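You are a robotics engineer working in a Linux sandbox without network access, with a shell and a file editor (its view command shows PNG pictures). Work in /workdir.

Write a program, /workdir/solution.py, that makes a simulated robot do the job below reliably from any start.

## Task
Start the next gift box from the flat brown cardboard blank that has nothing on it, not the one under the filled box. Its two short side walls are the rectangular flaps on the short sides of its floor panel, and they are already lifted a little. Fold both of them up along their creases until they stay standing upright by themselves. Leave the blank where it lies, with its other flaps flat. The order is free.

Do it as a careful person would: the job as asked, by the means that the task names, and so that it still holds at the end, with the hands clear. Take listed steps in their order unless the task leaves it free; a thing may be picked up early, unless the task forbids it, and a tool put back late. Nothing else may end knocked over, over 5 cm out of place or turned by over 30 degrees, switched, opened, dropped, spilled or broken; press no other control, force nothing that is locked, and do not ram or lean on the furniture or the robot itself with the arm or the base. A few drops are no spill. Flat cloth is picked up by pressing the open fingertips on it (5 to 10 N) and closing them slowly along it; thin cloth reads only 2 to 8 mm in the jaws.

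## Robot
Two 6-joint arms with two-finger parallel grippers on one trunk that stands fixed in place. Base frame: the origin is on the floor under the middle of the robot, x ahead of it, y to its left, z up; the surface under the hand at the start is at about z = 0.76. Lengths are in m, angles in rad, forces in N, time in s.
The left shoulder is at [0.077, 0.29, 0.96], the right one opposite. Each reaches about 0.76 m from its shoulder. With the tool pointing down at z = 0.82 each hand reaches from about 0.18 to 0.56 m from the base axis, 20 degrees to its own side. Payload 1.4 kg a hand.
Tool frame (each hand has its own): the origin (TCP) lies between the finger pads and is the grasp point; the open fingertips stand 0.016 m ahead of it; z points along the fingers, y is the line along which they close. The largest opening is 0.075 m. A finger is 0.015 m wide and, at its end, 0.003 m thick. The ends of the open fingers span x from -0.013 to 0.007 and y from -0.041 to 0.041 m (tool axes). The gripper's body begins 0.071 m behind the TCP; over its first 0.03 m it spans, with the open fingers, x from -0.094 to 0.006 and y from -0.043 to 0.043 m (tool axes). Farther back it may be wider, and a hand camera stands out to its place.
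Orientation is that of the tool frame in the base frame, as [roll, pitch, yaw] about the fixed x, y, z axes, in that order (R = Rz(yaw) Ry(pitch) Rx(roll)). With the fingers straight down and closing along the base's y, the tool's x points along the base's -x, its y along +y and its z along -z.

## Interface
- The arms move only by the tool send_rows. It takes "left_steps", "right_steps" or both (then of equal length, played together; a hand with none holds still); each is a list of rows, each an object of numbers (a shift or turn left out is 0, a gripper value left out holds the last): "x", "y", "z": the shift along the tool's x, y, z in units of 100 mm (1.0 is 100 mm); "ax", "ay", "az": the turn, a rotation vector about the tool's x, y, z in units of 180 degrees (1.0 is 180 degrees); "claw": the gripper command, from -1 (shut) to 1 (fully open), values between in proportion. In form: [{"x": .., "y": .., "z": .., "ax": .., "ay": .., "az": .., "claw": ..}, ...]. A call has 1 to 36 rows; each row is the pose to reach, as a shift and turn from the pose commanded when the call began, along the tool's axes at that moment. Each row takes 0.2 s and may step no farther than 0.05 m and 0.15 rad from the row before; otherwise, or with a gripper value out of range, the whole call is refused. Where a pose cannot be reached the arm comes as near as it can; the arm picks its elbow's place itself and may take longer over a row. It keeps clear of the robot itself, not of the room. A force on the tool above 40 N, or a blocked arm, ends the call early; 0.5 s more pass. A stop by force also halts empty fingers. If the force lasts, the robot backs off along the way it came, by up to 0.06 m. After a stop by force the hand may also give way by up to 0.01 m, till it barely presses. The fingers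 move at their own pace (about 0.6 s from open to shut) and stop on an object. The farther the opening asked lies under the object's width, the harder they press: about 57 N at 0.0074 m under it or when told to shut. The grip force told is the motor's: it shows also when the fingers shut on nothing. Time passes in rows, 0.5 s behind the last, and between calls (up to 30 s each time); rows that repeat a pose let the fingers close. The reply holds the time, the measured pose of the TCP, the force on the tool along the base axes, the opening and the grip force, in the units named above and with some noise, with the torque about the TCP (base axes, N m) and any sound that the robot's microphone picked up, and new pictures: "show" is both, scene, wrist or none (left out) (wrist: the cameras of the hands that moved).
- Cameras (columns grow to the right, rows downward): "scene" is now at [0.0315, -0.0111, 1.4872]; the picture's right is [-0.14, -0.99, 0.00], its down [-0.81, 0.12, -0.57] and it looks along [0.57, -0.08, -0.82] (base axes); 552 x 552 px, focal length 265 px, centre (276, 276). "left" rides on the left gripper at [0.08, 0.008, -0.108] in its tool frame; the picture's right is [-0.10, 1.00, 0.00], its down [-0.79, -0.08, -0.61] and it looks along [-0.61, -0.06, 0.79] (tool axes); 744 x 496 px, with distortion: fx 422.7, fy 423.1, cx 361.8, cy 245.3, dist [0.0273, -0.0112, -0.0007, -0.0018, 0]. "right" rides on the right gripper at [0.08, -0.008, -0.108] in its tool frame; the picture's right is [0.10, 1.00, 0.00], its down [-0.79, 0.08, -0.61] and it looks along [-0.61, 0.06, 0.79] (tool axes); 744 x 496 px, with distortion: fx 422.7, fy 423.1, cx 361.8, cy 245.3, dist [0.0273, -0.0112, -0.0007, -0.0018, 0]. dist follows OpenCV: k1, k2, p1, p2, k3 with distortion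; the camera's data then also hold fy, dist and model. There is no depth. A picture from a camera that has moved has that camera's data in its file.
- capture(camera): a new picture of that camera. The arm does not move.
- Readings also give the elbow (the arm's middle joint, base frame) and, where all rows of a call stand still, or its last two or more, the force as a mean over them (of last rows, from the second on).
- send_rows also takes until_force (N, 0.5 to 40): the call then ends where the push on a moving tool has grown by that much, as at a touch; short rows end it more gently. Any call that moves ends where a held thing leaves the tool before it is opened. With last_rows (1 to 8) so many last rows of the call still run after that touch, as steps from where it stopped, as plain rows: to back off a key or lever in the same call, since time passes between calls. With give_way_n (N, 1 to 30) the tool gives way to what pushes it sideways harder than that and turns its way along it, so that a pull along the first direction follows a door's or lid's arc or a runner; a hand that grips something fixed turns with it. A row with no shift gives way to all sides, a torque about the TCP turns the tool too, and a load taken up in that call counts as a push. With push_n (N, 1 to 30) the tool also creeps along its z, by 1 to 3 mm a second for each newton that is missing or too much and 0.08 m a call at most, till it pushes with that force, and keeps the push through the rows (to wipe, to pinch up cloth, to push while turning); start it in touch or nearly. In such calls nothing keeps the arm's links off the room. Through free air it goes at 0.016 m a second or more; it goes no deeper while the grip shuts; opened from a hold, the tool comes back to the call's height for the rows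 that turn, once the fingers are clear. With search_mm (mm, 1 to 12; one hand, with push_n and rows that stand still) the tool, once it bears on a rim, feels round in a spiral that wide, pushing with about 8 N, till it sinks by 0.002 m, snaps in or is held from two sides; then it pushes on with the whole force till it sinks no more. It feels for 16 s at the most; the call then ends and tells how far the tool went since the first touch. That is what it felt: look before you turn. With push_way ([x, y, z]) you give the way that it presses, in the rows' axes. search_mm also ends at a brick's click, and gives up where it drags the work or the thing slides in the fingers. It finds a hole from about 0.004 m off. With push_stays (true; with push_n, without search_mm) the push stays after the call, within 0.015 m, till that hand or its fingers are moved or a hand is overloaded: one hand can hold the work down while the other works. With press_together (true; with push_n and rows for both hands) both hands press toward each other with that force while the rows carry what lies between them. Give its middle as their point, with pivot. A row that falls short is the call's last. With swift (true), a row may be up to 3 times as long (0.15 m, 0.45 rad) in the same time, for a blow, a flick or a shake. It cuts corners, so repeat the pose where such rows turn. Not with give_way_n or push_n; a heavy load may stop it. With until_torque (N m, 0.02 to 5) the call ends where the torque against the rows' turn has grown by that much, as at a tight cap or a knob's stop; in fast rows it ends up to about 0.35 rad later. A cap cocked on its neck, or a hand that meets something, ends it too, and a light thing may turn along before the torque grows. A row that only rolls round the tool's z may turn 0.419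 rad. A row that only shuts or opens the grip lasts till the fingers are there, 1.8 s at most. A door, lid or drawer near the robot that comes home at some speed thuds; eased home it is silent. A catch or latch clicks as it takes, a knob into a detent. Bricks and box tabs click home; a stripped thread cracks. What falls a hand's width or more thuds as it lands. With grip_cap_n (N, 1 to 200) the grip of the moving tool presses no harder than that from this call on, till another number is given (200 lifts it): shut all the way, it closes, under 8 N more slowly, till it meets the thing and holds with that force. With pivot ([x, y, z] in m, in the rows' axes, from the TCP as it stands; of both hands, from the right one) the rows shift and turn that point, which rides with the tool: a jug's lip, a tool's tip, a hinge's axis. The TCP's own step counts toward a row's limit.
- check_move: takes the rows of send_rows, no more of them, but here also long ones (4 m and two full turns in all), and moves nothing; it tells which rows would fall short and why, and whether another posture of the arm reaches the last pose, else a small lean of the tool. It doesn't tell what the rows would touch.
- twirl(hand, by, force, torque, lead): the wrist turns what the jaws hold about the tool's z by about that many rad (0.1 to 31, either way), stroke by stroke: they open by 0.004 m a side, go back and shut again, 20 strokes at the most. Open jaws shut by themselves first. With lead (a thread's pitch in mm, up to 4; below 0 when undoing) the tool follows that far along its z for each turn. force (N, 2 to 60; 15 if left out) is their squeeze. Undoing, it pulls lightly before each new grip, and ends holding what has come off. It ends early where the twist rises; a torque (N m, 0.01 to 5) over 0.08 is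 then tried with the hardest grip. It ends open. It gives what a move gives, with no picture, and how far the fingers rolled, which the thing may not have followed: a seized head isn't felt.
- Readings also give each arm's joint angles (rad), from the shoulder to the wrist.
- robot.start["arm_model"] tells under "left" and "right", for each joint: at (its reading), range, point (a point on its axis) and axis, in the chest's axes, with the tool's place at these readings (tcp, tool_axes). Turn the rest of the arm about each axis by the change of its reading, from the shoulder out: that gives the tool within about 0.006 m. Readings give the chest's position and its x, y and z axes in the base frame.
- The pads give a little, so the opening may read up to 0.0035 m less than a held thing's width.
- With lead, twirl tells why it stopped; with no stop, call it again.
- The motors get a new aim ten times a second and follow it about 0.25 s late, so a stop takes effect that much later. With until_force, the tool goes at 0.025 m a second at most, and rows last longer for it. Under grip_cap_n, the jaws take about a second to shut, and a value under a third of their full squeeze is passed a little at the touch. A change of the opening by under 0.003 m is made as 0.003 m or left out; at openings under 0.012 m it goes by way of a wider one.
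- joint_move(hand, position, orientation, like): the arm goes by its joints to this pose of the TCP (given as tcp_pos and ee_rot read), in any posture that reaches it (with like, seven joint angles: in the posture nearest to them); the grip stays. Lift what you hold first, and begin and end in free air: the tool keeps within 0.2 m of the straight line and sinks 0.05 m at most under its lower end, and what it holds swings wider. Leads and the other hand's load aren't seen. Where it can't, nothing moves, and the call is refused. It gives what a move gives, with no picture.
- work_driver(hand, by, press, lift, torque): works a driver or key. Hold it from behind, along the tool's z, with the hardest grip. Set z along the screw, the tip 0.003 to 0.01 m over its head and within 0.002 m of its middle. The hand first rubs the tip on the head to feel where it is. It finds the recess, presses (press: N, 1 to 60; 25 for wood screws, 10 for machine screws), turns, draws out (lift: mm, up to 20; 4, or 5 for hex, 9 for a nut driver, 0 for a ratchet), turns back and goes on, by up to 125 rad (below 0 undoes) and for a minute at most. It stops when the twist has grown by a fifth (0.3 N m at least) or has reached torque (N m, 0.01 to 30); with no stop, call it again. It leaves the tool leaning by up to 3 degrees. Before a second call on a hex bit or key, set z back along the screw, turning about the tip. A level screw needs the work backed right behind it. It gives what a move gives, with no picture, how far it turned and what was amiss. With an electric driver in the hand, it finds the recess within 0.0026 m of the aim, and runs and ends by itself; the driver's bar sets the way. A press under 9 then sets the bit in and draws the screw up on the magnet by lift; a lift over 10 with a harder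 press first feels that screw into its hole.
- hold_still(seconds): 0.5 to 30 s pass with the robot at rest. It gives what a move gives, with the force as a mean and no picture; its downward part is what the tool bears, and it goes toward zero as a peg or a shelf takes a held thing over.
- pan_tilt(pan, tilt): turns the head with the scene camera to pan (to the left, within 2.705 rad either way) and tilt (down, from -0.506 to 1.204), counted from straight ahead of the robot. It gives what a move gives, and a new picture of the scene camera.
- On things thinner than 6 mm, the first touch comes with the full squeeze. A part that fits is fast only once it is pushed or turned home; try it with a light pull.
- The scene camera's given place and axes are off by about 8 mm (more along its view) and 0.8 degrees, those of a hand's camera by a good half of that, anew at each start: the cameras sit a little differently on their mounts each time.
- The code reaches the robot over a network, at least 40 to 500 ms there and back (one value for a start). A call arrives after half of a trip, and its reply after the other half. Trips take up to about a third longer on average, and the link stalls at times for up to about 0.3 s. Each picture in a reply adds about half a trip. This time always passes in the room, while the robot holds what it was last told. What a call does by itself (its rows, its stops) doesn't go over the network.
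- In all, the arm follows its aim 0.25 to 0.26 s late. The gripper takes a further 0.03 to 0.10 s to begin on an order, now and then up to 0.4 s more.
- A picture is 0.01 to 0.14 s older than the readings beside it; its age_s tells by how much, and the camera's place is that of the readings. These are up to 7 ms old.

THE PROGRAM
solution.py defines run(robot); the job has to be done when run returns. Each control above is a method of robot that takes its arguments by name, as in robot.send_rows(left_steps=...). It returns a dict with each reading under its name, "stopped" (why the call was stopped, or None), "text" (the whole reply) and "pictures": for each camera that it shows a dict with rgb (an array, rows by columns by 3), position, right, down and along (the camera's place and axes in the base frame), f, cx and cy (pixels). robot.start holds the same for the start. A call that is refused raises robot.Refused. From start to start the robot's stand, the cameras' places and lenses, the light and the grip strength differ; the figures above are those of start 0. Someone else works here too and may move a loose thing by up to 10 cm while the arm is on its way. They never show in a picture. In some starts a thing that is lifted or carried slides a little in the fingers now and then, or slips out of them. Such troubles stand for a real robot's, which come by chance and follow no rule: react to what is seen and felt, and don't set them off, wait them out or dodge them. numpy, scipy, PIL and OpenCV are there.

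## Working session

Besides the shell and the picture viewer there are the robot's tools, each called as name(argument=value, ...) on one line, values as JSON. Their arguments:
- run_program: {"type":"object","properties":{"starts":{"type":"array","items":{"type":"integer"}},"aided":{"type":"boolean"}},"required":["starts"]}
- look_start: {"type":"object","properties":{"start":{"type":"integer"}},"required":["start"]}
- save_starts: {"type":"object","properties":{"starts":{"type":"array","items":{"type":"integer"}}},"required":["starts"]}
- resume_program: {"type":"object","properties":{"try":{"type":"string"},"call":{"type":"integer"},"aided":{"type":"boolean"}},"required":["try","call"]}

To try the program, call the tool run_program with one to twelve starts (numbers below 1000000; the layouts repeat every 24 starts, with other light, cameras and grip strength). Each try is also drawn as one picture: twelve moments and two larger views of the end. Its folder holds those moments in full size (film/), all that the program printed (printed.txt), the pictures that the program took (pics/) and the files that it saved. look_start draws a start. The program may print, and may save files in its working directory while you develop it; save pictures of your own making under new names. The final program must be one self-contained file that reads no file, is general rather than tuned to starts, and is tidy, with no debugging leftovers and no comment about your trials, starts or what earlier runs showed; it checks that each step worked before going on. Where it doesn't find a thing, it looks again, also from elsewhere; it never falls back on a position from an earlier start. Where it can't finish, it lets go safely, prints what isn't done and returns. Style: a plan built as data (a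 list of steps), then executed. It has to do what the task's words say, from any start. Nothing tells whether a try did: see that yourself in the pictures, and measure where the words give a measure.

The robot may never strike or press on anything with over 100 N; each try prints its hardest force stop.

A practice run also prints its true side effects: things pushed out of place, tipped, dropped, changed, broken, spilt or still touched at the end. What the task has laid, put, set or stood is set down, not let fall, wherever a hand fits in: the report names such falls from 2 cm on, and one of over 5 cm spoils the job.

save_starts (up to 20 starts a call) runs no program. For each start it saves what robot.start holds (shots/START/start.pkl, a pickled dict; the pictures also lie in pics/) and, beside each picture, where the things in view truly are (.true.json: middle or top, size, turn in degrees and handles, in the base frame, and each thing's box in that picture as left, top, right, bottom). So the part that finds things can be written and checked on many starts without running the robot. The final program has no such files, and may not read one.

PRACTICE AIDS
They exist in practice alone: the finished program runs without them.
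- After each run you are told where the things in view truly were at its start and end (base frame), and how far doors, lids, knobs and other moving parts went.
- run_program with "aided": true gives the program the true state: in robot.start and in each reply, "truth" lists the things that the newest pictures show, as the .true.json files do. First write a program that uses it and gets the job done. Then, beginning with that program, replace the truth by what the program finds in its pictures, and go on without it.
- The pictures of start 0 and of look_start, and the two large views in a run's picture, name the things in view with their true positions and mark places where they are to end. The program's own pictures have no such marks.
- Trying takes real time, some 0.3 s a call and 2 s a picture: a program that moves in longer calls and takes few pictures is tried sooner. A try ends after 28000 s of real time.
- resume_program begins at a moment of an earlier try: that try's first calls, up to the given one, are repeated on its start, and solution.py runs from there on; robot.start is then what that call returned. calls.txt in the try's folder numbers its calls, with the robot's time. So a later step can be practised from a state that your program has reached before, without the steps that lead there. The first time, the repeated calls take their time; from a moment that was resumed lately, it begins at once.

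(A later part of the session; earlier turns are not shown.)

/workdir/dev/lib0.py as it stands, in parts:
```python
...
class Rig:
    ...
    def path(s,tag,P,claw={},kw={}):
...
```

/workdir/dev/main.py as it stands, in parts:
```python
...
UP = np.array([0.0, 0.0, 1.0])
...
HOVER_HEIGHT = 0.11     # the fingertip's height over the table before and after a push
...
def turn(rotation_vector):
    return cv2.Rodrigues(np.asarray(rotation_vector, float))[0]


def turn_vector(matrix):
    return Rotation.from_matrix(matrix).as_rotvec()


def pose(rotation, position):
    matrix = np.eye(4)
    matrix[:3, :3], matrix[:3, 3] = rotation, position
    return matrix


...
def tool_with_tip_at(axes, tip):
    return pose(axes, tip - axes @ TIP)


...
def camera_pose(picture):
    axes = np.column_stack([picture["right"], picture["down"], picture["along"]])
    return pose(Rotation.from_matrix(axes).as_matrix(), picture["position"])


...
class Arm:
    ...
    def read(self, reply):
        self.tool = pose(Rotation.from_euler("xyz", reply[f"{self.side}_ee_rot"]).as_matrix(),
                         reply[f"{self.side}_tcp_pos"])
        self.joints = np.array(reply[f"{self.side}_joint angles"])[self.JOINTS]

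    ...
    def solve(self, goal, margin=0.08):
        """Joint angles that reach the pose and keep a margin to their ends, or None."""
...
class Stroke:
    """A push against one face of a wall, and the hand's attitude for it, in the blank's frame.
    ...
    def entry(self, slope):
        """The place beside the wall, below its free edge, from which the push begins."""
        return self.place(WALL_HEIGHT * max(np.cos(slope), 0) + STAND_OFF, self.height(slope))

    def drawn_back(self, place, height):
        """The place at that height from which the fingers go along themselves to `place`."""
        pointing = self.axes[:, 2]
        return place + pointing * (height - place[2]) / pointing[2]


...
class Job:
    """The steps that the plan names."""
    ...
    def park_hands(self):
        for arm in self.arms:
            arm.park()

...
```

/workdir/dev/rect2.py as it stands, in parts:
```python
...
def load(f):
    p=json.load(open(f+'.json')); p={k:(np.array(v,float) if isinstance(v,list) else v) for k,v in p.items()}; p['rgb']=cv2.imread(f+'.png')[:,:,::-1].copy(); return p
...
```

```bash
cd /workdir; cat > /tmp/t.py <<'EOF'
import sys, re, glob; sys.path.insert(0,'/workdir/dev')
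from show import *
np.set_printoptions(precision=1, suppress=True, linewidth=200)
for run in sorted(glob.glob('/workdir/runs/010*')):
    L = pickle.load(open(f'{run}/log.pkl','rb')); txt = open(f'{run}/printed.txt').read(); prev=None
    for k,e in enumerate(L):
        if len(e['walls'])!=1: continue
        m = re.search(rf'#{k} t=.*?\[([\d.]+), ([-\d.]+)\] ([-\d.]+)', txt)
        Rt = M.turn(M.UP*np.radians(float(m[3])))@e['camera'][:3,:3]; Rr = M.camera_pose(e['pic'])[:3,:3]
        if prev and prev[2]==e['walls'] and e['reach']==50 and prev[3]==50:
            b = Rt@Rr.T@(prev[0]@prev[1].T).T; t = Rr.T@Rt@(prev[1].T@prev[0]).T
            print(run[-10:],k,e['walls'],'base',np.degrees(M.norm(M.turn_vector(b))).round(1),'tool',np.degrees(M.norm(M.turn_vector(t))).round(1),'skew in blank axes',np.degrees(M.turn(M.UP*np.pi/4)@M.turn_vector(Rt@Rr.T)))
        prev=(Rt,Rr,e['walls'],e['reach'])
EOF
python /tmp/t.py
cp solution.py dev/sol_v2.py
cat dev/main.py > solution.py; cat >> solution.py <<'EOF'

def run(robot):
    job = Job(robot); job.park_hands()
    a = job.arms[0]
    for c in ((0.431, 0.05), (0.39, 0.08)):
      B = pose(turn(UP*np.radians(-45)), [*c, 0.761])
      for lean in (25, 30, 35, 40, 45):
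        s = Stroke('left', True, -0.02, np.radians(lean), 0.0); e = s.entry(np.radians(30))
        gs = [B @ tool_with_tip_at(s.axes, p) for p in (s.drawn_back(e, HOVER_HEIGHT), e)]
        rows = []
        for g in gs:
            st = inv(a.aim) @ g
            rows.append(dict(zip(("x", "y", "z", "ax", "ay", "az", "claw"), np.r_[st[:3, 3]*10, turn_vector(st[:3, :3])/np.pi, -1].tolist())))
        r = robot.check_move(left_steps=rows)
        print(c, lean, [None if a.solve(g) is None else np.degrees(a.solve(g)).round().tolist() for g in gs], r['text'][:300].replace('\n', ' | '))
EOF
```

```text
010_start1 2 ['right'] base 4.0 tool 4.9 skew in blank axes [-5.1  5.5 -1.9]
010_start1 14 ['left'] base 2.5 tool 1.8 skew in blank axes [-3.1  1.2  4.9]
10_start22 2 ['right'] base 3.3 tool 4.4 skew in blank axes [-1.8  3.1  1.1]
10_start22 13 ['left'] base 0.2 tool 3.4 skew in blank axes [ 0.3  3.1 -1.4]
010_start3 2 ['right'] base 2.0 tool 3.3 skew in blank axes [-2.9  1.2  1. ]
010_start3 13 ['left'] base 1.8 tool 1.1 skew in blank axes [-1.4  0.6  5.1]
010_start6 2 ['right'] base 2.5 tool 3.4 skew in blank axes [-2.1  4.  -0.2]
010_start6 13 ['left'] base 0.3 tool 1.6 skew in blank axes [ 0.9  1.6 -2.5]
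010_start9 2 ['right'] base 0.8 tool 0.6 skew in blank axes [ 0.1  0.4 -1.3]
010_start9 13 ['left'] base 1.9 tool 2.2 skew in blank axes [ 1.7 -2.3 -1.4]
```

run_program(starts=[1], aided=true)

```text
start 1: the program ran to its end; ended at 12 s after 14 calls; force stops 0; side effects: none; picture: runs/011_start1/film.png
truly, at the start (base frame, m): lower blank left wall middle [0.35, 0.131, 0.776], turned to 30.0 degrees (shut 90.0, open 0.0); lower blank right wall middle [0.513, -0.032, 0.776], turned to 30.0 degrees (shut 90.0, open 0.0); lower blank front wall middle [0.361, -0.021, 0.761], turned to 0.0 degrees (shut 90.0, open 0.0); lower blank left back tab middle [0.417, 0.206, 0.761], turned to 0.0 degrees (shut 90.0, open 0.0); lower blank right front tab middle [0.442, -0.106, 0.761], turned to -0.0 degrees (shut 90.0, open 0.0); lower blank left front tab middle [0.276, 0.06, 0.761], turned to 0.0 degrees (shut 90.0, open 0.0); flat box blank middle [0.431, 0.05, 0.761], turned -45.0 degrees; lower blank left lid wing middle [0.488, 0.262, 0.761], turned to 0.0 degrees (shut 90.0, open 0.0); lower blank back wall middle [0.502, 0.12, 0.761], turned to 0.0 degrees (shut 90.0, open 0.0); gift with a red bow middle [0.32, 0.472, 0.859], turned -44.0 degrees; lower blank lid middle [0.571, 0.19, 0.761], turned to -0.0 degrees (shut 90.0, open 0.0); maroon gift middle [0.319, 0.474, 0.792], turned -45.0 degrees; lower blank right back tab middle [0.588, 0.035, 0.761], turned to 0.0 degrees (shut 90.0, open 0.0); lower blank tuck flap middle [0.628, 0.246, 0.761], turned to -0.0 degrees (shut 90.0, open 0.0); lower blank right lid wing middle [0.643, 0.107, 0.761], turned to 0.0 degrees (shut 90.0, open 0.0); gift with a pink bow middle [0.458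, 0.607, 0.859], turned -46.0 degrees
truly, at the end (base frame, m): lower blank left wall middle [0.35, 0.131, 0.776], turned to 30.0 degrees (shut 90.0, open 0.0); lower blank right wall middle [0.513, -0.032, 0.776], turned to 30.0 degrees (shut 90.0, open 0.0); gift with a red bow middle [0.32, 0.472, 0.859], turned -44.0 degrees; maroon gift middle [0.319, 0.474, 0.792], turned -45.0 degrees; lower blank left back tab middle [0.417, 0.206, 0.761], turned to 0.0 degrees (shut 90.0, open 0.0); lower blank left lid wing middle [0.488, 0.262, 0.761], turned to 0.0 degrees (shut 90.0, open 0.0); lower blank right front tab middle [0.442, -0.106, 0.761], turned to -0.0 degrees (shut 90.0, open 0.0); lower blank left front tab middle [0.276, 0.06, 0.761], turned to 0.0 degrees (shut 90.0, open 0.0); lower blank back wall middle [0.502, 0.12, 0.761], turned to 0.0 degrees (shut 90.0, open 0.0); lower blank front wall middle [0.361, -0.021, 0.761], turned to 0.0 degrees (shut 90.0, open 0.0); gift with a pink bow middle [0.458, 0.607, 0.859], turned -46.0 degrees; flat box blank middle [0.431, 0.05, 0.761], turned -45.0 degrees; lower blank lid middle [0.571, 0.19, 0.761], turned to -0.0 degrees (shut 90.0, open 0.0); gift with a pink knot middle [0.456, 0.608, 0.792], turned -44.0 degrees; lower blank tuck flap middle [0.628, 0.246, 0.761], turned to -0.0 degrees (shut 90.0, open 0.0)
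truly, parts that move: lower blank left wall turns from 90 (shut) to 0 (open) degrees: 30 at the start, 30 to 30 on the way, 30 at the end; lower blank right wall turns from 90 (shut) to 0 (open) degrees: 30 at the start, 30 to 30 on the way, 30 at the end; lower blank front wall turns from 90 (shut) to 0 (open) degrees: 0 at the start, 0 to 0 on the way, 0 at the end; lower blank left back tab turns from 90 (shut) to 0 (open) degrees: 0 at the start, 0 to 0 on the way, 0 at the end; lower blank right front tab turns from 90 (shut) to 0 (open) degrees: -0 at the start, -0 to -0 on the way, -0 at the end; lower blank left front tab turns from 90 (shut) to 0 (open) degrees: 0 at the start, 0 to 0 on the way, 0 at the end; lower blank left lid wing turns from 90 (shut) to 0 (open) degrees: 0 at the start, 0 to 0 on the way, 0 at the end; lower blank back wall turns from 90 (shut) to 0 (open) degrees: 0 at the start, 0 to 0 on the way, 0 at the end
(0.431, 0.05) 25 [[8.0, -18.0, 147.0, 31.0, 75.0, 56.0], [15.0, 10.0, 151.0, -3.0, 78.0, 62.0]] every row is in reach
(0.431, 0.05) 30 [[3.0, -24.0, 152.0, 28.0, 70.0, 52.0], [13.0, 10.0, 156.0, -11.0, 75.0, 61.0]] every row is in reach
(0.431, 0.05) 35 [[-3.0, -28.0, 157.0, 27.0, 65.0, 47.0], [11.0, 11.0, 160.0, -21.0, 71.0, 61.0]] every row is in reach
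(0.431, 0.05) 40 [[-11.0, -32.0, 161.0, 27.0, 58.0, 41.0], [9.0, 13.0, 163.0, -31.0, 68.0, 61.0]] every row is in reach
(0.431, 0.05) 45 [[-22.0, -34.0, 164.0, 29.0, 50.0, 31.0], [7.0, 18.0, 167.0, -43.0, 64.0, 61.0]] left hand would fall short: row 2 (row 2: the arm would meet the robot's body; short by 0.014 m and 0.0 rad; no clear posture reaches the last pose from here; it does with the tool turned by [-0.14, 0.14, -0.192] rad about the base axes)
(0.39, 0.08) 25 [[-1.0, -30.0, 153.0, 39.0, 72.0, 47.0], [9.0, 1.0, 161.0, -3.0, 76.0, 57.0]] every row is in reach
(0.39, 0.08) 30 [[-9.0, -35.0, 157.0, 39.0, 66.0, 40.0], [6.0, 1.0, 165.0, -11.0, 72.0, 55.0]] every row is in reach
(0.39, 0.08) 35 [[-19.0, -38.0, 159.0, 41.0, 59.0, 31.0], [3.0, 3.0, 169.0, -20.0, 68.0, 54.0]] every row is in reach
(0.39, 0.08) 40 [[-31.0, -37.0, 161.0, 45.0, 51.0, 18.0], None] left hand would fall short: row 1, 2 (row 1: the arm would meet the robot's body; short by 0.041 m and 0.209 rad; no clear posture reaches the last pose from here; it does with the tool turned by [-0.14, 0.14, -0.175] rad about the base axes)
(0.39, 0.08) 45 [[-45.0, -32.0, 161.0, 50.0, 45.0, -0.0], None] left hand would fall short: row 1, 2 (row 1: the arm would meet the robot's body; short by 0.081 m and 0.419 rad; no clear posture reaches the last pose from here; it does with the tool turned by [-0.14, 0.14, -0.192] rad about the base axes)
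```

```bash
cd /workdir && wc -l dev/main.py && cat dev/main.py
```

```text
771 dev/main.py
"""Folds the two short side walls of the bare gift-box blank upright.

The head camera finds the blank by its die-cut outline. For each wall, a hand's
camera then fits a model of the blank to its pictures, which tells where the
fingertip is and how far the wall has turned. The shut fingers sweep the wall up
along its arc and finish with small, measured pushes.
"""
from dataclasses import dataclass
from itertools import product

import cv2
import numpy as np
from numpy.linalg import inv, norm
from scipy.spatial.transform import Rotation

PLAN = [
    ("park_hands",),
    ("find_blank",),
    ("stand_up", "right"),
    ("stand_up", "left"),
    ("check_walls",),
]
RECOVERY = [("park_hands",), ("find_blank",)]   # comes before a failed step is tried again
RETRIES = 5

UP = np.array([0.0, 0.0, 1.0])
TABLE_Z = 0.761
UPRIGHT = np.pi / 2
AIM_TOLERANCE = np.radians(1.5)      # pushing ends this near to upright
UPRIGHT_TOLERANCE = np.radians(5)    # a free wall this near to upright is done
SWEEP_END = np.radians(72)           # from here on, measured pushes do the rest

# The blank in its own frame: origin in the middle of the floor panel, x along the
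# floor's long sides, y toward the lid, z up. Wall angles count from lying flat.
HINGE_X = 0.089
HINGE_Z = -0.0009
WALL_HEIGHT = 0.0607
WALL_HALF_WIDTH = 0.0667
WALL_SIGN = {"left": -1, "right": 1}
HALF_OUTLINE_MM = [
    (0, -121.5), (6.5, -124), (9, -130.5), (148.5, -129.3), (148.5, -90.3), (138.2, -84.6),
    (124.2, -90.4), (118.6, -72), (89, -70.2), (89, 70), (119, 70.2), (122.8, 79), (134, 71.3),
    (152.7, 71), (152.7, 129), (84, 129), (107.5, 162.7), (119.2, 165.3), (118.4, 150),
    (124, 146.8), (137, 151.5), (141.2, 158), (141.2, 206.4), (84.5, 262.5), (83, 267),
    (82, 283.8), (74.7, 289.6), (0, 289.8)]
HALF_CREASES_MM = [
    ((0, -68.4), (89, -68.4)), ((0, 68.3), (89, 68.3)), ((0, 130.3), (85, 130.3)),
    ((0, 265.3), (83, 265.3)), ((88.8, -130), (88.8, -72)), ((89, -67), (89, 67)),
    ((88.8, 71), (88.8, 129)), ((85, 132), (85, 263))]

# The shut hand in the tool frame; its sections are (z, least x, most x, half y).
HAND_SECTIONS_MM = [(16, -8, 7, 3), (-8, -25, 7, 6), (-25, -44, 7, 12), (-47, -80, 7, 23),
                    (-55, -94, 7, 24), (-56, -94, 7, 46), (-75, -94, 7, 46)]
HAND = np.array([[(x, y, z) for x in (least, most) for y in (-half, half)]
                 for z, least, most, half in HAND_SECTIONS_MM]) / 1000
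TIP = np.array([0.006, 0.0, 0.016])

HOVER_HEIGHT = 0.11     # the fingertip's height over the table before and after a push
SURVEY_HEIGHT = 0.17
PARK_HEIGHT = 0.26
BELOW_EDGE = 0.017      # the fingertip's depth below the wall's free edge
LEAST_HEIGHT = 0.008
STAND_OFF = 0.022       # the finger's distance from the wall while it goes down or up

# The straighter the elbow, the farther the hand may lie from where it is read.
GOOD_BEND = 1.1
LEAST_BEND = 0.8


class Setback(Exception):
    """A step did not work out; it may be tried again after a new look."""


# ------------------------------------------------------------------ geometry

def unit(vector):
    return np.asarray(vector, float) / norm(vector)


def turn(rotation_vector):
    return cv2.Rodrigues(np.asarray(rotation_vector, float))[0]


def turn_vector(matrix):
    return Rotation.from_matrix(matrix).as_rotvec()


def pose(rotation, position):
    matrix = np.eye(4)
    matrix[:3, :3], matrix[:3, 3] = rotation, position
    return matrix


def apply(matrix, points):
    return np.asarray(points) @ matrix[:3, :3].T + matrix[:3, 3]


def shifted(matrix, shift):
    return pose(matrix[:3, :3], matrix[:3, 3] + shift)


def distance_between(a, b):
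    """How far two poses lie apart, as a length and an angle."""
    return norm(a[:3, 3] - b[:3, 3]), norm(turn_vector(a[:3, :3].T @ b[:3, :3]))


def tool_axes(pointing, heading):
    """Tool axes with the fingers along `pointing` and the camera facing along `heading`."""
    z = unit(pointing)
    x = unit(z * (heading @ z) - heading)
    return np.column_stack([x, np.cross(z, x), z])


def tool_with_tip_at(axes, tip):
    return pose(axes, tip - axes @ TIP)


# ------------------------------------------------------------ the blank's model

def on_table(points_mm):
    points = np.array(points_mm, float) / 1000
    return np.concatenate([points, np.zeros(points.shape[:-1] + (1,))], axis=-1)


def spread(segments, spacing):
    """Points along the segments, away from their ends, and the direction at each."""
    points, directions = [], []
    for a, b in segments:
        for share in np.linspace(0, 1, int(norm(b - a) / spacing) + 1)[1:-1]:
            points.append(a + (b - a) * share)
            directions.append(unit(b - a))
    return np.array(points), np.array(directions)


OUTLINE = on_table(HALF_OUTLINE_MM + [(-x, y) for x, y in HALF_OUTLINE_MM[-2:0:-1]])
CREASES = np.concatenate([on_table(HALF_CREASES_MM), on_table(HALF_CREASES_MM) * [-1, 1, 1]])
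WALL_CORNERS = np.array([[0, -1, 0], [1, -1, 0], [1, 1, 0], [0, 1, 0]]) * [WALL_HEIGHT, WALL_HALF_WIDTH, 0]
RIM_MARKS = spread(zip(OUTLINE, np.roll(OUTLINE, -1, axis=0)), 0.004)
CREASE_MARKS = spread(CREASES, 0.004)
WALL_MARKS = spread(zip(WALL_CORNERS, WALL_CORNERS[1:]), 0.003)
IS_CREASE = np.repeat([False, True, False], [len(RIM_MARKS[0]), len(CREASE_MARKS[0]), 2 * len(WALL_MARKS[0])])


def wall_frame(wall, angle):
    """A wall in the blank's frame: x from its crease to its free edge, z out of its brown face."""
    sign, c, s = WALL_SIGN[wall], np.cos(angle), np.sin(angle)
    return pose([[sign * c, 0, -sign * s], [0, 1, 0], [s, 0, c]], [sign * HINGE_X, 0, HINGE_Z])


def marks(angles):
    """Points on all edges and creases of the blank, and the line's direction at each."""
    groups = [RIM_MARKS, CREASE_MARKS]
    for wall in WALL_SIGN:
        frame = wall_frame(wall, angles[wall])
        groups.append((apply(frame, WALL_MARKS[0]), WALL_MARKS[1] @ frame[:3, :3].T))
    return tuple(np.concatenate(column) for column in zip(*groups))


def behind_wall(points, eye, frame):
    a, b = apply(inv(frame), points), apply(inv(frame), eye)
    crosses = (a[:, 2] * b[2] < 0) & (np.abs(a[:, 2]) > 1e-5)
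    hit = a + (b - a) * (a[:, 2] / np.where(crosses, a[:, 2] - b[2], 1))[:, None]
    return crosses & (hit[:, 0] > 0) & (hit[:, 0] < WALL_HEIGHT) & (np.abs(hit[:, 1]) < WALL_HALF_WIDTH)


# -------------------------------------------------------------------- vision

def ramp(value, zero, one):
    return np.clip((value - zero) / (one - zero), 0, 1)


def sample(image, pixels):
    pixels = pixels.astype(np.float32)
    return cv2.remap(image, pixels[..., 0], pixels[..., 1], cv2.INTER_LINEAR)


def card_map(rgb):
    """Per pixel, 1 where it has the colour of the card's brown face and 0 elsewhere."""
    red, green, blue = np.log(rgb + 20).transpose(2, 0, 1)
    brown = ramp(red - blue, 0.03, 0.2) * ramp(red - green, 0.42, 0.28)
    sure = rgb[..., 1][(brown > 0.9) & (green - blue > 0.14) & (rgb[..., 1] > 60)]
    level = np.median(sure) if sure.size else 255
    return (brown * ramp(rgb[..., 1], 0.35 * level, 0.55 * level)).astype(np.float32)


def camera_pose(picture):
    axes = np.column_stack([picture["right"], picture["down"], picture["along"]])
    return pose(Rotation.from_matrix(axes).as_matrix(), picture["position"])


class View:
    """An undistorted picture: where it shows card, how bright it is, and where it tells anything."""

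    def __init__(self, picture):
        self.camera = camera_pose(picture)
        self.lens = np.array([[picture["f"], 0, picture["cx"]],
                              [0, picture.get("fy", picture["f"]), picture["cy"]], [0, 0, 1.0]])
        distortion = np.array(picture.get("dist", np.zeros(5)), float)
        rgb = cv2.undistort(np.array(picture["rgb"], np.float32), self.lens, distortion)
        rgb = cv2.GaussianBlur(rgb, (0, 0), 1.0)
        self.card = card_map(rgb)
        self.shade = np.log(rgb[..., 1] + 20)
        inside = cv2.undistort(np.ones_like(self.card), self.lens, distortion) > 0.99
        self.known = cv2.erode(inside.astype(np.float32), np.ones((5, 5)))

    def project(self, camera, points):
        local = apply(inv(camera), points)
        return local[..., :2] / np.maximum(local[..., 2:], 1e-3) * np.diag(self.lens)[:2] + self.lens[:2, 2]

    def mask_hand(self, mount, margin):
        """Marks as unknown what the camera's own hand may hide."""
        free = np.ones(self.card.shape, np.uint8)
        for piece in zip(HAND, HAND[1:]):
            pixels = self.project(mount, np.concatenate(piece))
            cv2.fillConvexPoly(free, cv2.convexHull(pixels.astype(np.int32)), 0)
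        self.known[(cv2.distanceTransform(free, cv2.DIST_L2, 3) < margin) & (self.card < 0.5)] = 0

    def fill(self, canvas, camera, corners, value):
        """Draws a flat polygon, cut off where it passes behind the camera."""
        depth = apply(inv(camera), corners)[:, 2] - 0.01
        kept = []
        for a, b, depth_a, depth_b in zip(corners, np.roll(corners, -1, axis=0), depth, np.roll(depth, -1)):
            if depth_a > 0:
                kept.append(a)
            if depth_a * depth_b < 0:
                kept.append(a + (b - a) * depth_a / (depth_a - depth_b))
        if len(kept) > 2:
            pixels = self.project(camera, np.array(kept))
            cv2.fillPoly(canvas, [np.round(pixels * 8).astype(np.int32)], value, shift=3)

    def render(self, camera, angles):
        """The card map that the blank would give; the walls' outer faces are not brown."""
        canvas = np.zeros(self.card.shape, np.float32)
        self.fill(canvas, camera, OUTLINE, 1)
        for wall in sorted(angles, key=lambda name: WALL_SIGN[name] * camera[0, 3]):
            frame = wall_frame(wall, angles[wall])
            brown_face = apply(inv(frame), camera[:3, 3])[2] > 0
            self.fill(canvas, camera, apply(frame, WALL_CORNERS), int(brown_face))
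        return canvas


def search_table(view, camera, middle, span, yaws):
    """The blank's pose on the table at which its outline best covers the card in view."""
    cell, radius = 0.005, 0.33
    steps = np.arange(-span - radius, span + radius + cell / 2, cell)
    x, y = np.meshgrid(middle[0] + steps, middle[1] + steps)
    ground = np.dstack([x, y, np.full_like(x, TABLE_Z)])
    evidence = sample((2 * view.card - 1) * view.known, view.project(camera, ground))
    size = 2 * round(radius / cell) + 1
    wall_places = [apply(wall_frame(wall, 0), WALL_CORNERS * [1.5, 1, 1]) for wall in WALL_SIGN]
    best_score, best = -np.inf, None
    for yaw in yaws:
        axes = turn(UP * yaw)
        outline, *walls = (np.round((corners @ axes.T)[:, :2] / cell + size // 2).astype(np.int32)
                           for corners in [OUTLINE, *wall_places])
        body = cv2.fillPoly(np.zeros((size, size), np.float32), [outline], 1)
        template = cv2.fillPoly(3 * body - 2 * cv2.dilate(body, np.ones((9, 9))), walls, 0)
        _, score, _, (column, row) = cv2.minMaxLoc(cv2.matchTemplate(evidence, template, cv2.TM_CCORR))
        if score > best_score:
            best_score, best = score, pose(axes, ground[row + size // 2, column + size // 2])
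    return best


def match_edges(view, camera, angles, reach):
    """Seeks each visible mark's edge or crease within `reach` pixels across it.

    Gives the marks' numbers, their normals, the pixels found and whether each was found.
    """
    half = 4
    window = np.arange(-half, half + 1)
    points, directions = marks(angles)
    pixels = view.project(camera, points)
    along = view.project(camera, points + 1e-4 * directions) - pixels
    normals = along[:, ::-1] * [1, -1] / np.maximum(norm(along, axis=1), 1e-9)[:, None]

    across = pixels[:, None] + normals[:, None] * window[:, None]
    drawn = sample(view.render(camera, angles), across)
    before, after = drawn[:, :half - 1].mean(axis=1), drawn[:, half + 2:].mean(axis=1)
    visible = np.where(IS_CREASE, np.minimum(before, after), np.abs(before - after)) > 0.9
    visible &= (sample(view.known, across).min(axis=1) > 0.99) & (apply(inv(camera), points)[:, 2] > 0.03)
    for wall, angle in angles.items():
        visible &= ~behind_wall(points, camera[:3, 3], wall_frame(wall, angle))
    chosen = np.flatnonzero(visible)
    if not chosen.size:
        return chosen, normals[chosen], pixels[chosen], visible[chosen]
    normals = np.where((before < after)[:, None], -normals, normals)[chosen]
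    pixels, crease = pixels[chosen], IS_CREASE[chosen]

    shifts = np.arange(-reach, reach + 1)
    line = pixels[:, None] + normals[:, None] * np.arange(-reach - half, reach + half + 1)[:, None]
    card, shade, known = (np.lib.stride_tricks.sliding_window_view(sample(image, line), len(window), axis=1)
                          for image in (view.card, view.shade, view.known))
    fall = card[..., :half].mean(axis=2) - card[..., half + 1:].mean(axis=2)
    darkness = np.maximum(np.minimum(shade[..., :1], shade[..., -1:]) - shade, 0)
    dip = np.tanh(darkness[..., half] / 0.08) * np.minimum(card[..., 0], card[..., -1])
    strength = np.where(crease[:, None], dip, fall) * (known.min(axis=2) > 0.99)
    best = np.argmax(strength * (1 - 0.3 * np.abs(shifts) / (reach + half)), axis=1)
    at = np.arange(len(chosen)), best
    fine = np.where(crease, darkness[at] @ window / (darkness[at].sum(axis=1) + 1e-9),
                    card[at].sum(axis=1) - half - 0.5)
    return chosen, normals, pixels + normals * (shifts[best] + fine)[:, None], strength[at] > 0.45


@dataclass
class Fit:
    """The model laid over a view: the camera's pose in the blank's frame, and the wall angles."""
    camera: np.ndarray
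    angles: dict
    doubts: dict    # each angle's standard deviation
    hits: int       # marks that lie on an edge or crease
    share: float    # the share of the visible edges' marks that do

    @property
    def sound(self):
        return self.hits >= 100 and self.share >= 0.78

    def measured(self, walls):
        """The angles of those walls that the view shows well enough."""
        return {wall: self.angles[wall] for wall in walls if self.doubts[wall] < np.radians(4)}


def fit_edges(view, camera, angles, slack, reaches):
    """Draws the model onto the view's edges; `slack` tells how far off the camera's pose may be."""
    slack = np.r_[slack, 0.2, 0.2]

    def state(x):
        return (pose(turn(x[3:6]) @ camera[:3, :3], camera[:3, 3] + x[:3]),
                {wall: angles[wall] + change for wall, change in zip(WALL_SIGN, x[6:])})

    def misfit(x):
        moved_camera, moved_angles = state(x)
        return ((view.project(moved_camera, marks(moved_angles)[0][chosen]) - found) * normals).sum(axis=1)

    x = np.zeros(8)
    for reach in reaches:
        chosen, normals, found, good = match_edges(view, *state(x), reach)
        scale = max(reach / 4, 0.8)
        for _ in range(3):
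            error = misfit(x)
            slope = np.column_stack([(misfit(x + 1e-5 * axis) - error) / 1e-5 for axis in np.eye(8)])
< truncated lines 343-463 >
...t):
        """A pose over the table from which the camera sees the fingertip in front of the target."""
        heading = unit((target - self.points[0]) * [1, 1, 0])
        for tilt in np.radians([0, 10, 20, 30]):
            axes = tool_axes(np.tan(tilt) * heading - UP, heading)
            ray = axes @ (TIP - self.mount[:3, 3])
            goal = tool_with_tip_at(axes, target + ray * SURVEY_HEIGHT / ray[2])
            if self.bend(goal) >= GOOD_BEND:
                return goal
        raise Setback(f"the {self.side} hand can't get over the blank")

    def play(self, poses, **options):
        """Moves through the poses, one row each, and comes to rest at the last."""
        poses = poses + [poses[-1]] * 3
        for first in range(0, len(poses), 36):
            batch = poses[first:first + 36]
            rows = []
            for step in (inv(self.aim) @ goal for goal in batch):
                values = np.r_[step[:3, 3] * 10, turn_vector(step[:3, :3]) / np.pi, -1]
                rows.append(dict(zip(("x", "y", "z", "ax", "ay", "az", "claw"), values.tolist())))
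            reply = self.robot.send_rows(**{f"{self.side}_steps": rows}, **options)
            self.read(reply)
            if reply["stopped"] or "out of reach" in reply["text"]:
                self.aim = self.tool
                raise Setback(f"the {self.side} arm stopped short ({reply['stopped'] or 'out of reach'})")
            self.aim = batch[-1]
        if distance_between(self.tool, self.aim)[0] > 0.03:
            self.aim = self.tool
            raise Setback(f"the {self.side} arm did not arrive")

    def swing_to(self, goal):
        """Goes through free air by turning all joints evenly, so every row can be reached."""
        start, end = self.solve(self.aim, margin=0), self.solve(goal)
        if end is None:
            raise Setback(f"the {self.side} arm can't reach that far")
        start = self.joints if start is None else start
        for count in range(2, 200):
            poses = [self.forward(joints)[0] for joints in np.linspace(start, end, count)]
            if all(np.all(np.less(distance_between(a, b), (0.03, 0.1))) for a, b in zip(poses, poses[1:])):
                break
        self.play(poses)

    def shift(self, *shifts, step=0.015, **options):
        """Goes in straight lines through the shifts, all counted from where the hand is."""
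        poses = []
        for a, b in zip((np.zeros(3),) + shifts, shifts):
            count = int(norm(b - a) / step) + 2
            poses += [shifted(self.aim, point) for point in np.linspace(a, b, count)[1:]]
        self.play(poses, **options)

    def withdraw(self, height):
        """Draws the fingers back along themselves till their tip is that high, or as far as it can."""
        pointing = self.aim[:3, 2]
        least_bend = min(self.joints[self.ELBOW] - 0.1, LEAST_BEND)
        for rise in np.arange(TABLE_Z + height - self.tip[2], 0.01, -0.01):
            shift = pointing * rise / pointing[2]
            if self.bend(shifted(self.aim, shift)) > least_bend:
                return self.shift(shift)

    def park(self):
        """Goes high up and to its own side, clear of the table and of the head camera's view."""
        ahead = np.array([1.0, 0, 0])
        place = self.points[0] * [1, 1, 0] + ahead * 0.25 + UP * (TABLE_Z + PARK_HEIGHT)
        goal = tool_with_tip_at(tool_axes(0.4 * ahead - UP, ahead), place)
        if not np.allclose(self.aim, goal, atol=0.005):
            self.withdraw(PARK_HEIGHT - 0.04)
            self.swing_to(goal)

    def view(self):
        view = View(self.robot.capture(camera=self.side)["pictures"][self.side])
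        self.tool = view.camera @ inv(self.given_mount)
        return view


# ------------------------------------------------------------------- pushing

class Stroke:
    """A push against one face of a wall, and the hand's attitude for it, in the blank's frame.

    A place is given by its distance from the crease toward the pushed face's side and by
    its height. The wall's slope counts from that side, so a push always makes it grow.
    """

    def __init__(self, wall, from_outside, along, lean, tilt):
        """`along` is the place on the crease. The fingers lean the way of the push and tilt along the crease."""
        self.wall, self.from_outside = wall, from_outside
        self.back = np.array([WALL_SIGN[wall] * (1.0 if from_outside else -1.0), 0, 0])
        self.origin = np.array([WALL_SIGN[wall] * HINGE_X, along, 0])
        crease = np.array([0, -np.sign(along), 0])
        self.axes = tool_axes(np.tan(tilt) * crease - np.tan(lean) * self.back - UP, crease)
        self.hand = np.linspace(HAND[:-1] - TIP, HAND[1:] - TIP, 12).reshape(-1, 3) @ self.axes.T

    def slope(self, angles):
        return angles[self.wall] if self.from_outside else np.pi - angles[self.wall]

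    def place(self, distance, height):
        return self.origin + self.back * distance + UP * height

    @staticmethod
    def height(slope):
        return max(WALL_HEIGHT * np.sin(slope) - BELOW_EDGE, LEAST_HEIGHT)

    def touch(self, slope, height):
        """The fingertip's distance at which the fingers just touch the wall."""
        points = self.hand[height + self.hand[:, 2] <= max(WALL_HEIGHT * np.sin(slope), height + 0.003)]
        return np.max((height + points[:, 2]) / np.tan(slope) - points @ self.back)

    def contact(self, slope):
        return self.place(self.touch(slope, self.height(slope)), self.height(slope))

    def entry(self, slope):
        """The place beside the wall, below its free edge, from which the push begins."""
        return self.place(WALL_HEIGHT * max(np.cos(slope), 0) + STAND_OFF, self.height(slope))

    def drawn_back(self, place, height):
        """The place at that height from which the fingers go along themselves to `place`."""
        pointing = self.axes[:, 2]
        return place + pointing * (height - place[2]) / pointing[2]


def choose_stroke(arm, blank, wall, angles):
    """The stroke that gets best under the wall while the arm's elbow stays well bent, or None."""
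    def bend(stroke):
        ends = [stroke.entry(stroke.slope(angles)), stroke.contact(UPRIGHT)]
        places = ends + [stroke.drawn_back(place, HOVER_HEIGHT) for place in ends]
        return min(GOOD_BEND, *(arm.bend(blank @ tool_with_tip_at(stroke.axes, place)) for place in places))

    near_end = np.sign(apply(inv(blank), arm.points[0])[1] - 0.1)
    tilts = [(0, 0.02), (10, 0.02), (20, 0.02), (30, 0.02), (30, 0.04), (35, 0.04), (40, 0.04)]
    best = max((Stroke(wall, angles[wall] < UPRIGHT, near_end * along, *np.radians([lean, tilt]))
                for lean, (tilt, along) in product((25, 20, 15, 10, 5), tilts)), key=bend)
    return best if bend(best) >= LEAST_BEND else None


class Guide:
    """Steers one arm by its camera. Each look corrects where the arm's readings put the blank."""

    SLACK = np.array([0.02, 0.02, 0.015, 0.07, 0.07, 0.07])

    def __init__(self, arm, blank, angles):
        self.arm, self.blank, self.angles = arm, blank, angles
        self.skew = np.eye(3)   # turns the tool's read axes into its true ones

    @property
    def tip(self):
        return apply(inv(self.blank), self.arm.tip)

    def look(self, wall, reach, view=None):
        """Finds the blank within `reach` pixels of where it should show; tells whether the wall was measured."""
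        arm = self.arm
        view = view or arm.view()
        view.mask_hand(arm.mount, 35 if arm.true_mount is None else 18)
        camera = tool_with_tip_at(arm.tool[:3, :3] @ self.skew, arm.tip) @ arm.mount
        fit = fit_model(view, inv(self.blank) @ camera, self.angles, [wall], self.SLACK, reach)
        tool = self.blank @ fit.camera @ inv(arm.mount)
        skew = arm.tool[:3, :3].T @ tool[:3, :3]
        if not fit.sound or norm(turn_vector(skew)) > np.radians(15):
            raise Setback(f"the {arm.side} hand's camera doesn't show the blank where it was")
        self.blank, self.skew = shifted(self.blank, arm.tip - apply(tool, TIP)), skew
        measured = fit.measured([wall])
        self.angles.update(measured)
        return bool(measured)

    def survey(self, wall):
        """Measures the free wall from above, with the fingertip in front of the blank's floor."""
        arm = self.arm
        for share in (0.5, 1.0, 0.0):
            target = apply(self.blank, [WALL_SIGN[wall] * HINGE_X * share, 0.01, 0])
            arm.swing_to(arm.pose_facing(target))
            view = arm.view()
            if arm.true_mount is None:
                arm.true_mount = mount_from_fingertip(view, arm.given_mount)
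            if self.look(wall, 50, view):
                return
        raise Setback(f"the {arm.side} hand's camera doesn't show the {wall} wall")

    def go(self, *places, **options):
        """Takes the fingertip through places in the blank's frame."""
        self.arm.shift(*(self.blank[:3, :3] @ (place - self.tip) for place in places), **options)

    def enter(self, stroke):
        """Takes the fingertip down beside the wall, and makes up for what the soft joints fall short."""
        slope = stroke.slope(self.angles)
        entry = stroke.entry(slope)
        self.arm.swing_to(self.blank @ tool_with_tip_at(stroke.axes, stroke.drawn_back(entry, HOVER_HEIGHT)))
        self.look(stroke.wall, 50)
        self.go(stroke.drawn_back(entry, entry[2] + 0.03))
        for _ in range(6):
            self.look(stroke.wall, 20)
            if abs(stroke.slope(self.angles) - slope) > np.radians(10):
                raise Setback(f"the {stroke.wall} wall is not where it was")
            if np.all(np.abs(entry - self.tip) < (0.008, 0.01, 0.004)):
                return
            self.go(entry, step=0.008, until_force=25)
        raise Setback(f"the fingers don't get down beside the {stroke.wall} wall")

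    def sweep(self, stroke):
        """Lifts the wall along its arc, to a little short of upright."""
        slope = stroke.slope(self.angles)
        last = max(SWEEP_END, slope - np.radians(5))
        stops = np.linspace(min(slope, last), last, int(abs(last - slope) / np.radians(15)) + 2)
        for start, end in zip(stops, stops[1:]):
            self.go(*map(stroke.contact, np.linspace(start, end, 6)), step=0.006)
            self.look(stroke.wall, 20)
        if stroke.slope(self.angles) < last - np.radians(20):
            raise Setback(f"the fingers missed the {stroke.wall} wall")

    def nudge(self, stroke):
        """Pushes the wall on by most of what it lacks, again and again, till it is upright."""
        for _ in range(10):
            slope, height = stroke.slope(self.angles), self.tip[2]
            if slope > UPRIGHT - AIM_TOLERANCE:
                return
            goal = min(slope + np.radians(12), UPRIGHT - 0.25 * (UPRIGHT - slope))
            push = stroke.touch(slope, height) - stroke.touch(goal, height)
            self.go(self.tip - stroke.back * push, step=0.002)
            if not self.look(stroke.wall, 12):
                return

    def fold(self, wall):
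        """Pushes the wall upright from the side that it leans to, and takes the hand off it."""
        stroke = choose_stroke(self.arm, self.blank, wall, self.angles)
        if stroke is None:
            raise Setback(f"the {wall} wall is out of the {self.arm.side} arm's reach")
        self.enter(stroke)
        self.sweep(stroke)
        self.nudge(stroke)
        self.go(self.tip + stroke.back * 0.012, step=0.006)
        self.arm.withdraw(HOVER_HEIGHT + 0.01)


# ----------------------------------------------------------------------- job

class Job:
    """The steps that the plan names."""

    HEAD_VIEWS = [(0.0, 1.0), (0.35, 0.9), (-0.35, 0.9), (0.0, 0.7), (0.0, 1.2)]
    HEAD_SLACK = np.array([0.04, 0.04, 0.008, 0.015, 0.015, 0.08])

    def __init__(self, robot):
        self.robot = robot
        self.arms = [Arm(robot, side) for side in ("left", "right")]
        self.blank = None
        self.angles = dict.fromkeys(WALL_SIGN, np.radians(30))

    def upright(self, wall):
        return abs(self.angles[wall] - UPRIGHT) < UPRIGHT_TOLERANCE

    def arm_for(self, wall):
        """The arm on the wall's side of the blank, or the other one if only that reaches it."""
        leftward = WALL_SIGN[wall] * self.blank[1, 0]
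        for arm in self.arms if leftward > 0 else self.arms[::-1]:
            if choose_stroke(arm, self.blank, wall, self.angles):
                return arm
        raise Setback(f"the {wall} wall is out of reach")

    def park_hands(self):
        for arm in self.arms:
            arm.park()

    def find_blank(self):
        """Finds the blank whose whole outline and floor lie bare; gives the walls that were measured."""
        for pan, tilt in self.HEAD_VIEWS:
            view = View(self.robot.pan_tilt(pan=pan, tilt=tilt)["pictures"]["scene"])
            rough = search_table(view, view.camera, (0.5, 0.0), 0.35, np.radians(np.arange(0, 360, 4)))
            fit = fit_model(view, inv(rough) @ view.camera, self.angles, WALL_SIGN, self.HEAD_SLACK, 12)
            if fit.sound:
                blank = view.camera @ inv(fit.camera)
                self.blank = pose(turn(UP * np.arctan2(blank[1, 0], blank[0, 0])), [*blank[:2, 3], TABLE_Z])
                self.angles.update(fit.measured(WALL_SIGN))
                return fit.measured(WALL_SIGN)
        raise Setback("the bare blank is not in sight")

    def stand_up(self, wall):
        """Folds one wall till it is seen to stand upright with the hand off it."""
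        guide = Guide(self.arm_for(wall), self.blank, self.angles)
        guide.survey(wall)
        for _ in range(3):
            if not self.upright(wall):
                guide.fold(wall)
                guide.survey(wall)
        guide.arm.park()
        if not self.upright(wall):
            raise Setback(f"the {wall} wall doesn't stay upright")

    def check_walls(self):
        """Looks at both walls with the hands clear, and goes back to one that isn't seen to stand."""
        measured = self.find_blank()
        for wall in WALL_SIGN:
            if wall not in measured or not self.upright(wall):
                self.stand_up(wall)

    def attempt(self, *steps):
        """Runs the steps; tells whether they all worked."""
        try:
            for name, *arguments in steps:
                getattr(self, name)(*arguments)
        except (Setback, self.robot.Refused) as setback:
            print("Setback:", setback)
            return False
        return True


def run(robot):
    job = Job(robot)
    for number, step in enumerate(PLAN):
        if not (job.attempt(step) or any(job.attempt(*RECOVERY, step) for _ in range(RETRIES))):
            job.attempt(("park_hands",))
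            print("Not done:", ", ".join(" ".join(step) for step in PLAN[number:]))
            return
    print("Both side walls stand upright.")
```

```bash
cd /workdir && cat dev/tail.py && cat dev/contact.py && ls . dev tries 2>/dev/null
```

```text
# ---- development logging (not part of the final program)
import pickle as _pk, time as _tm
np.set_printoptions(precision=1, suppress=True, linewidth=200)
_LOG = []; _T = {}
class _Proxy:
    def __init__(s, r): s._r = r; s.start = r.start; s.Refused = r.Refused
    def __getattr__(s, n):
        def f(**k):
            r = getattr(s._r, n)(**k)
            for a in r.get('truth') or []:
                if 'lower blank' in a['name'] or a['name'] == 'flat box blank': _T[a['name'].replace('lower blank ', '')] = a
            _T['pic'] = next(iter(r['pictures'].values())) if r.get('pictures') else _T.get('pic')
            if 'time' in r: _T['t'] = r['time']
            if r.get('stopped'): print('   STOP', r['stopped'])
            return r
        return f
def _truth():
    if 'left wall' not in _T: return ''
    b = _T.get('flat box blank', {})
    return f"TRUE L={_T['left wall']['now']} R={_T.get('right wall',{}).get('now')} {b.get('centre',[0,0])[:2]} {b.get('yaw')}"
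_fm = fit_model
def fit_model(view, camera, angles, walls, slack, reach):
    a0 = dict(angles); t = _tm.time(); f = _fm(view, camera, angles, walls, slack, reach)
    _LOG.append(dict(pic=_T['pic'], known=view.known > 0.5, guess=camera, a0=a0, walls=list(walls), reach=reach, camera=f.camera, angles=f.angles,
                     true={w: _T[w + ' wall']['now'] for w in WALL_SIGN if w + ' wall' in _T}, share=f.share, hits=f.hits))
    print(f"  #{len(_LOG)-1} t={_T.get('t',0):.0f} {'+'.join(w[0] for w in walls)} hits={f.hits} {f.share:.2f} ang={np.degrees(list(f.angles.values()))} sd={np.degrees(list(f.doubts.values()))} d={norm(f.camera[:3,3]-camera[:3,3])*1e3:.0f}mm/{np.degrees(distance_between(f.camera,camera)[1]):.1f} {_truth()}", end='' if len(walls) == 1 else '\n')
    return f
_lk = Guide.look
def _look(s, *a, **k):
    try: return _lk(s, *a, **k)
    finally: print(f" tip={s.tip*1e3} lag={(apply(s.arm.aim,TIP)-s.arm.tip)*1e3} elb={np.degrees(s.arm.joints[2]):.0f} skew={np.degrees(norm(turn_vector(s.skew))):.1f}")
Guide.look = _look
_en = Guide.enter
def _enter(g, s):
    z = s.axes[:, 2]
    print(f"  stroke {g.arm.side} {s.wall} out={s.from_outside} along={s.origin[1]} lean={np.degrees(np.arctan2(-z@s.back,-z[2])):.0f} tilt={np.degrees(np.arctan2(z[1],-z[2])):.0f} entry={s.entry(s.slope(g.angles))*1e3}")
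    return _en(g, s)
Guide.enter = _enter
_mf = mount_from_fingertip
def mount_from_fingertip(v, m):
    r = _mf(v, m); print('  mount', None if r is None else (r - m)[:3, 3] * 1e3); return r
_run = run
def run(robot):
    try: _run(_Proxy(robot))
    finally: _pk.dump(_LOG, open('log.pkl', 'wb'))
import sys, re, glob; sys.path.insert(0,'/workdir/dev')
import numpy as np, main as M
for run in sorted(sum((glob.glob(f'/workdir/runs/{p}*') for p in sys.argv[1:]),[])):
    print(run[-12:]); s=None
    for line in open(run+'/printed.txt'):
        m=re.search(r'stroke (\w+) (\w+) out=(\w+) along=(\S+) lean=(\S+) tilt=(\S+)',line)
        if m:
            s=M.Stroke(m[2],m[3]=='True',float(m[4]),*np.radians([float(m[5]),abs(float(m[6]))])); print('  ',m[0]); B0=None; continue
        if 'Setback' in line or 'STOP' in line: print('  ',line.strip())
        m=re.search(r'L=(\S+) R=(\S+) \[(\S+), (\S+)\].*tip=\[([^\]]*)\] lag=\[([^\]]*)\] elb=(\d+)',line)
        if m and s:
            tip=np.array(m[5].split(),float); lag=np.array(m[6].split(),float)
            if tip[2]>60: continue
            a=float(m[1] if s.wall=='left' else m[2]); sl=np.radians(a if s.from_outside else 180-a); B=np.array([float(m[3]),float(m[4])]); B0=B if B0 is None else B0
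            d=(tip/1e3-s.origin)@s.back
            print(f'      ang={a:5.1f} d={d*1e3:5.1f} z={tip[2]:5.1f} overlap={60.7*np.sin(sl)-tip[2]:5.1f} gap={(d-s.touch(sl,tip[2]/1e3))*1e3:5.1f} lagz={lag[2]:5.1f} slide={np.linalg.norm(B-B0)*1e3:4.1f} elb={m[7]}')
.:
dev
pics
runs
shots
solution.py
start0

dev:
ba.py
col.py
contact.py
e1.py
e2.py
e3.py
fits.pkl
kin.py
lib0.py
main.py
main_v1.py
reach.py
rect.py
rect2.py
sheet.py
sheet0.png
sheet1.png
sheet2.png
sheet3.png
show.py
sol_v2.py
t.py
tail.py
tips.py
tr.py
tr2.py
v.png
v2.png
vis.py
vt.py
```

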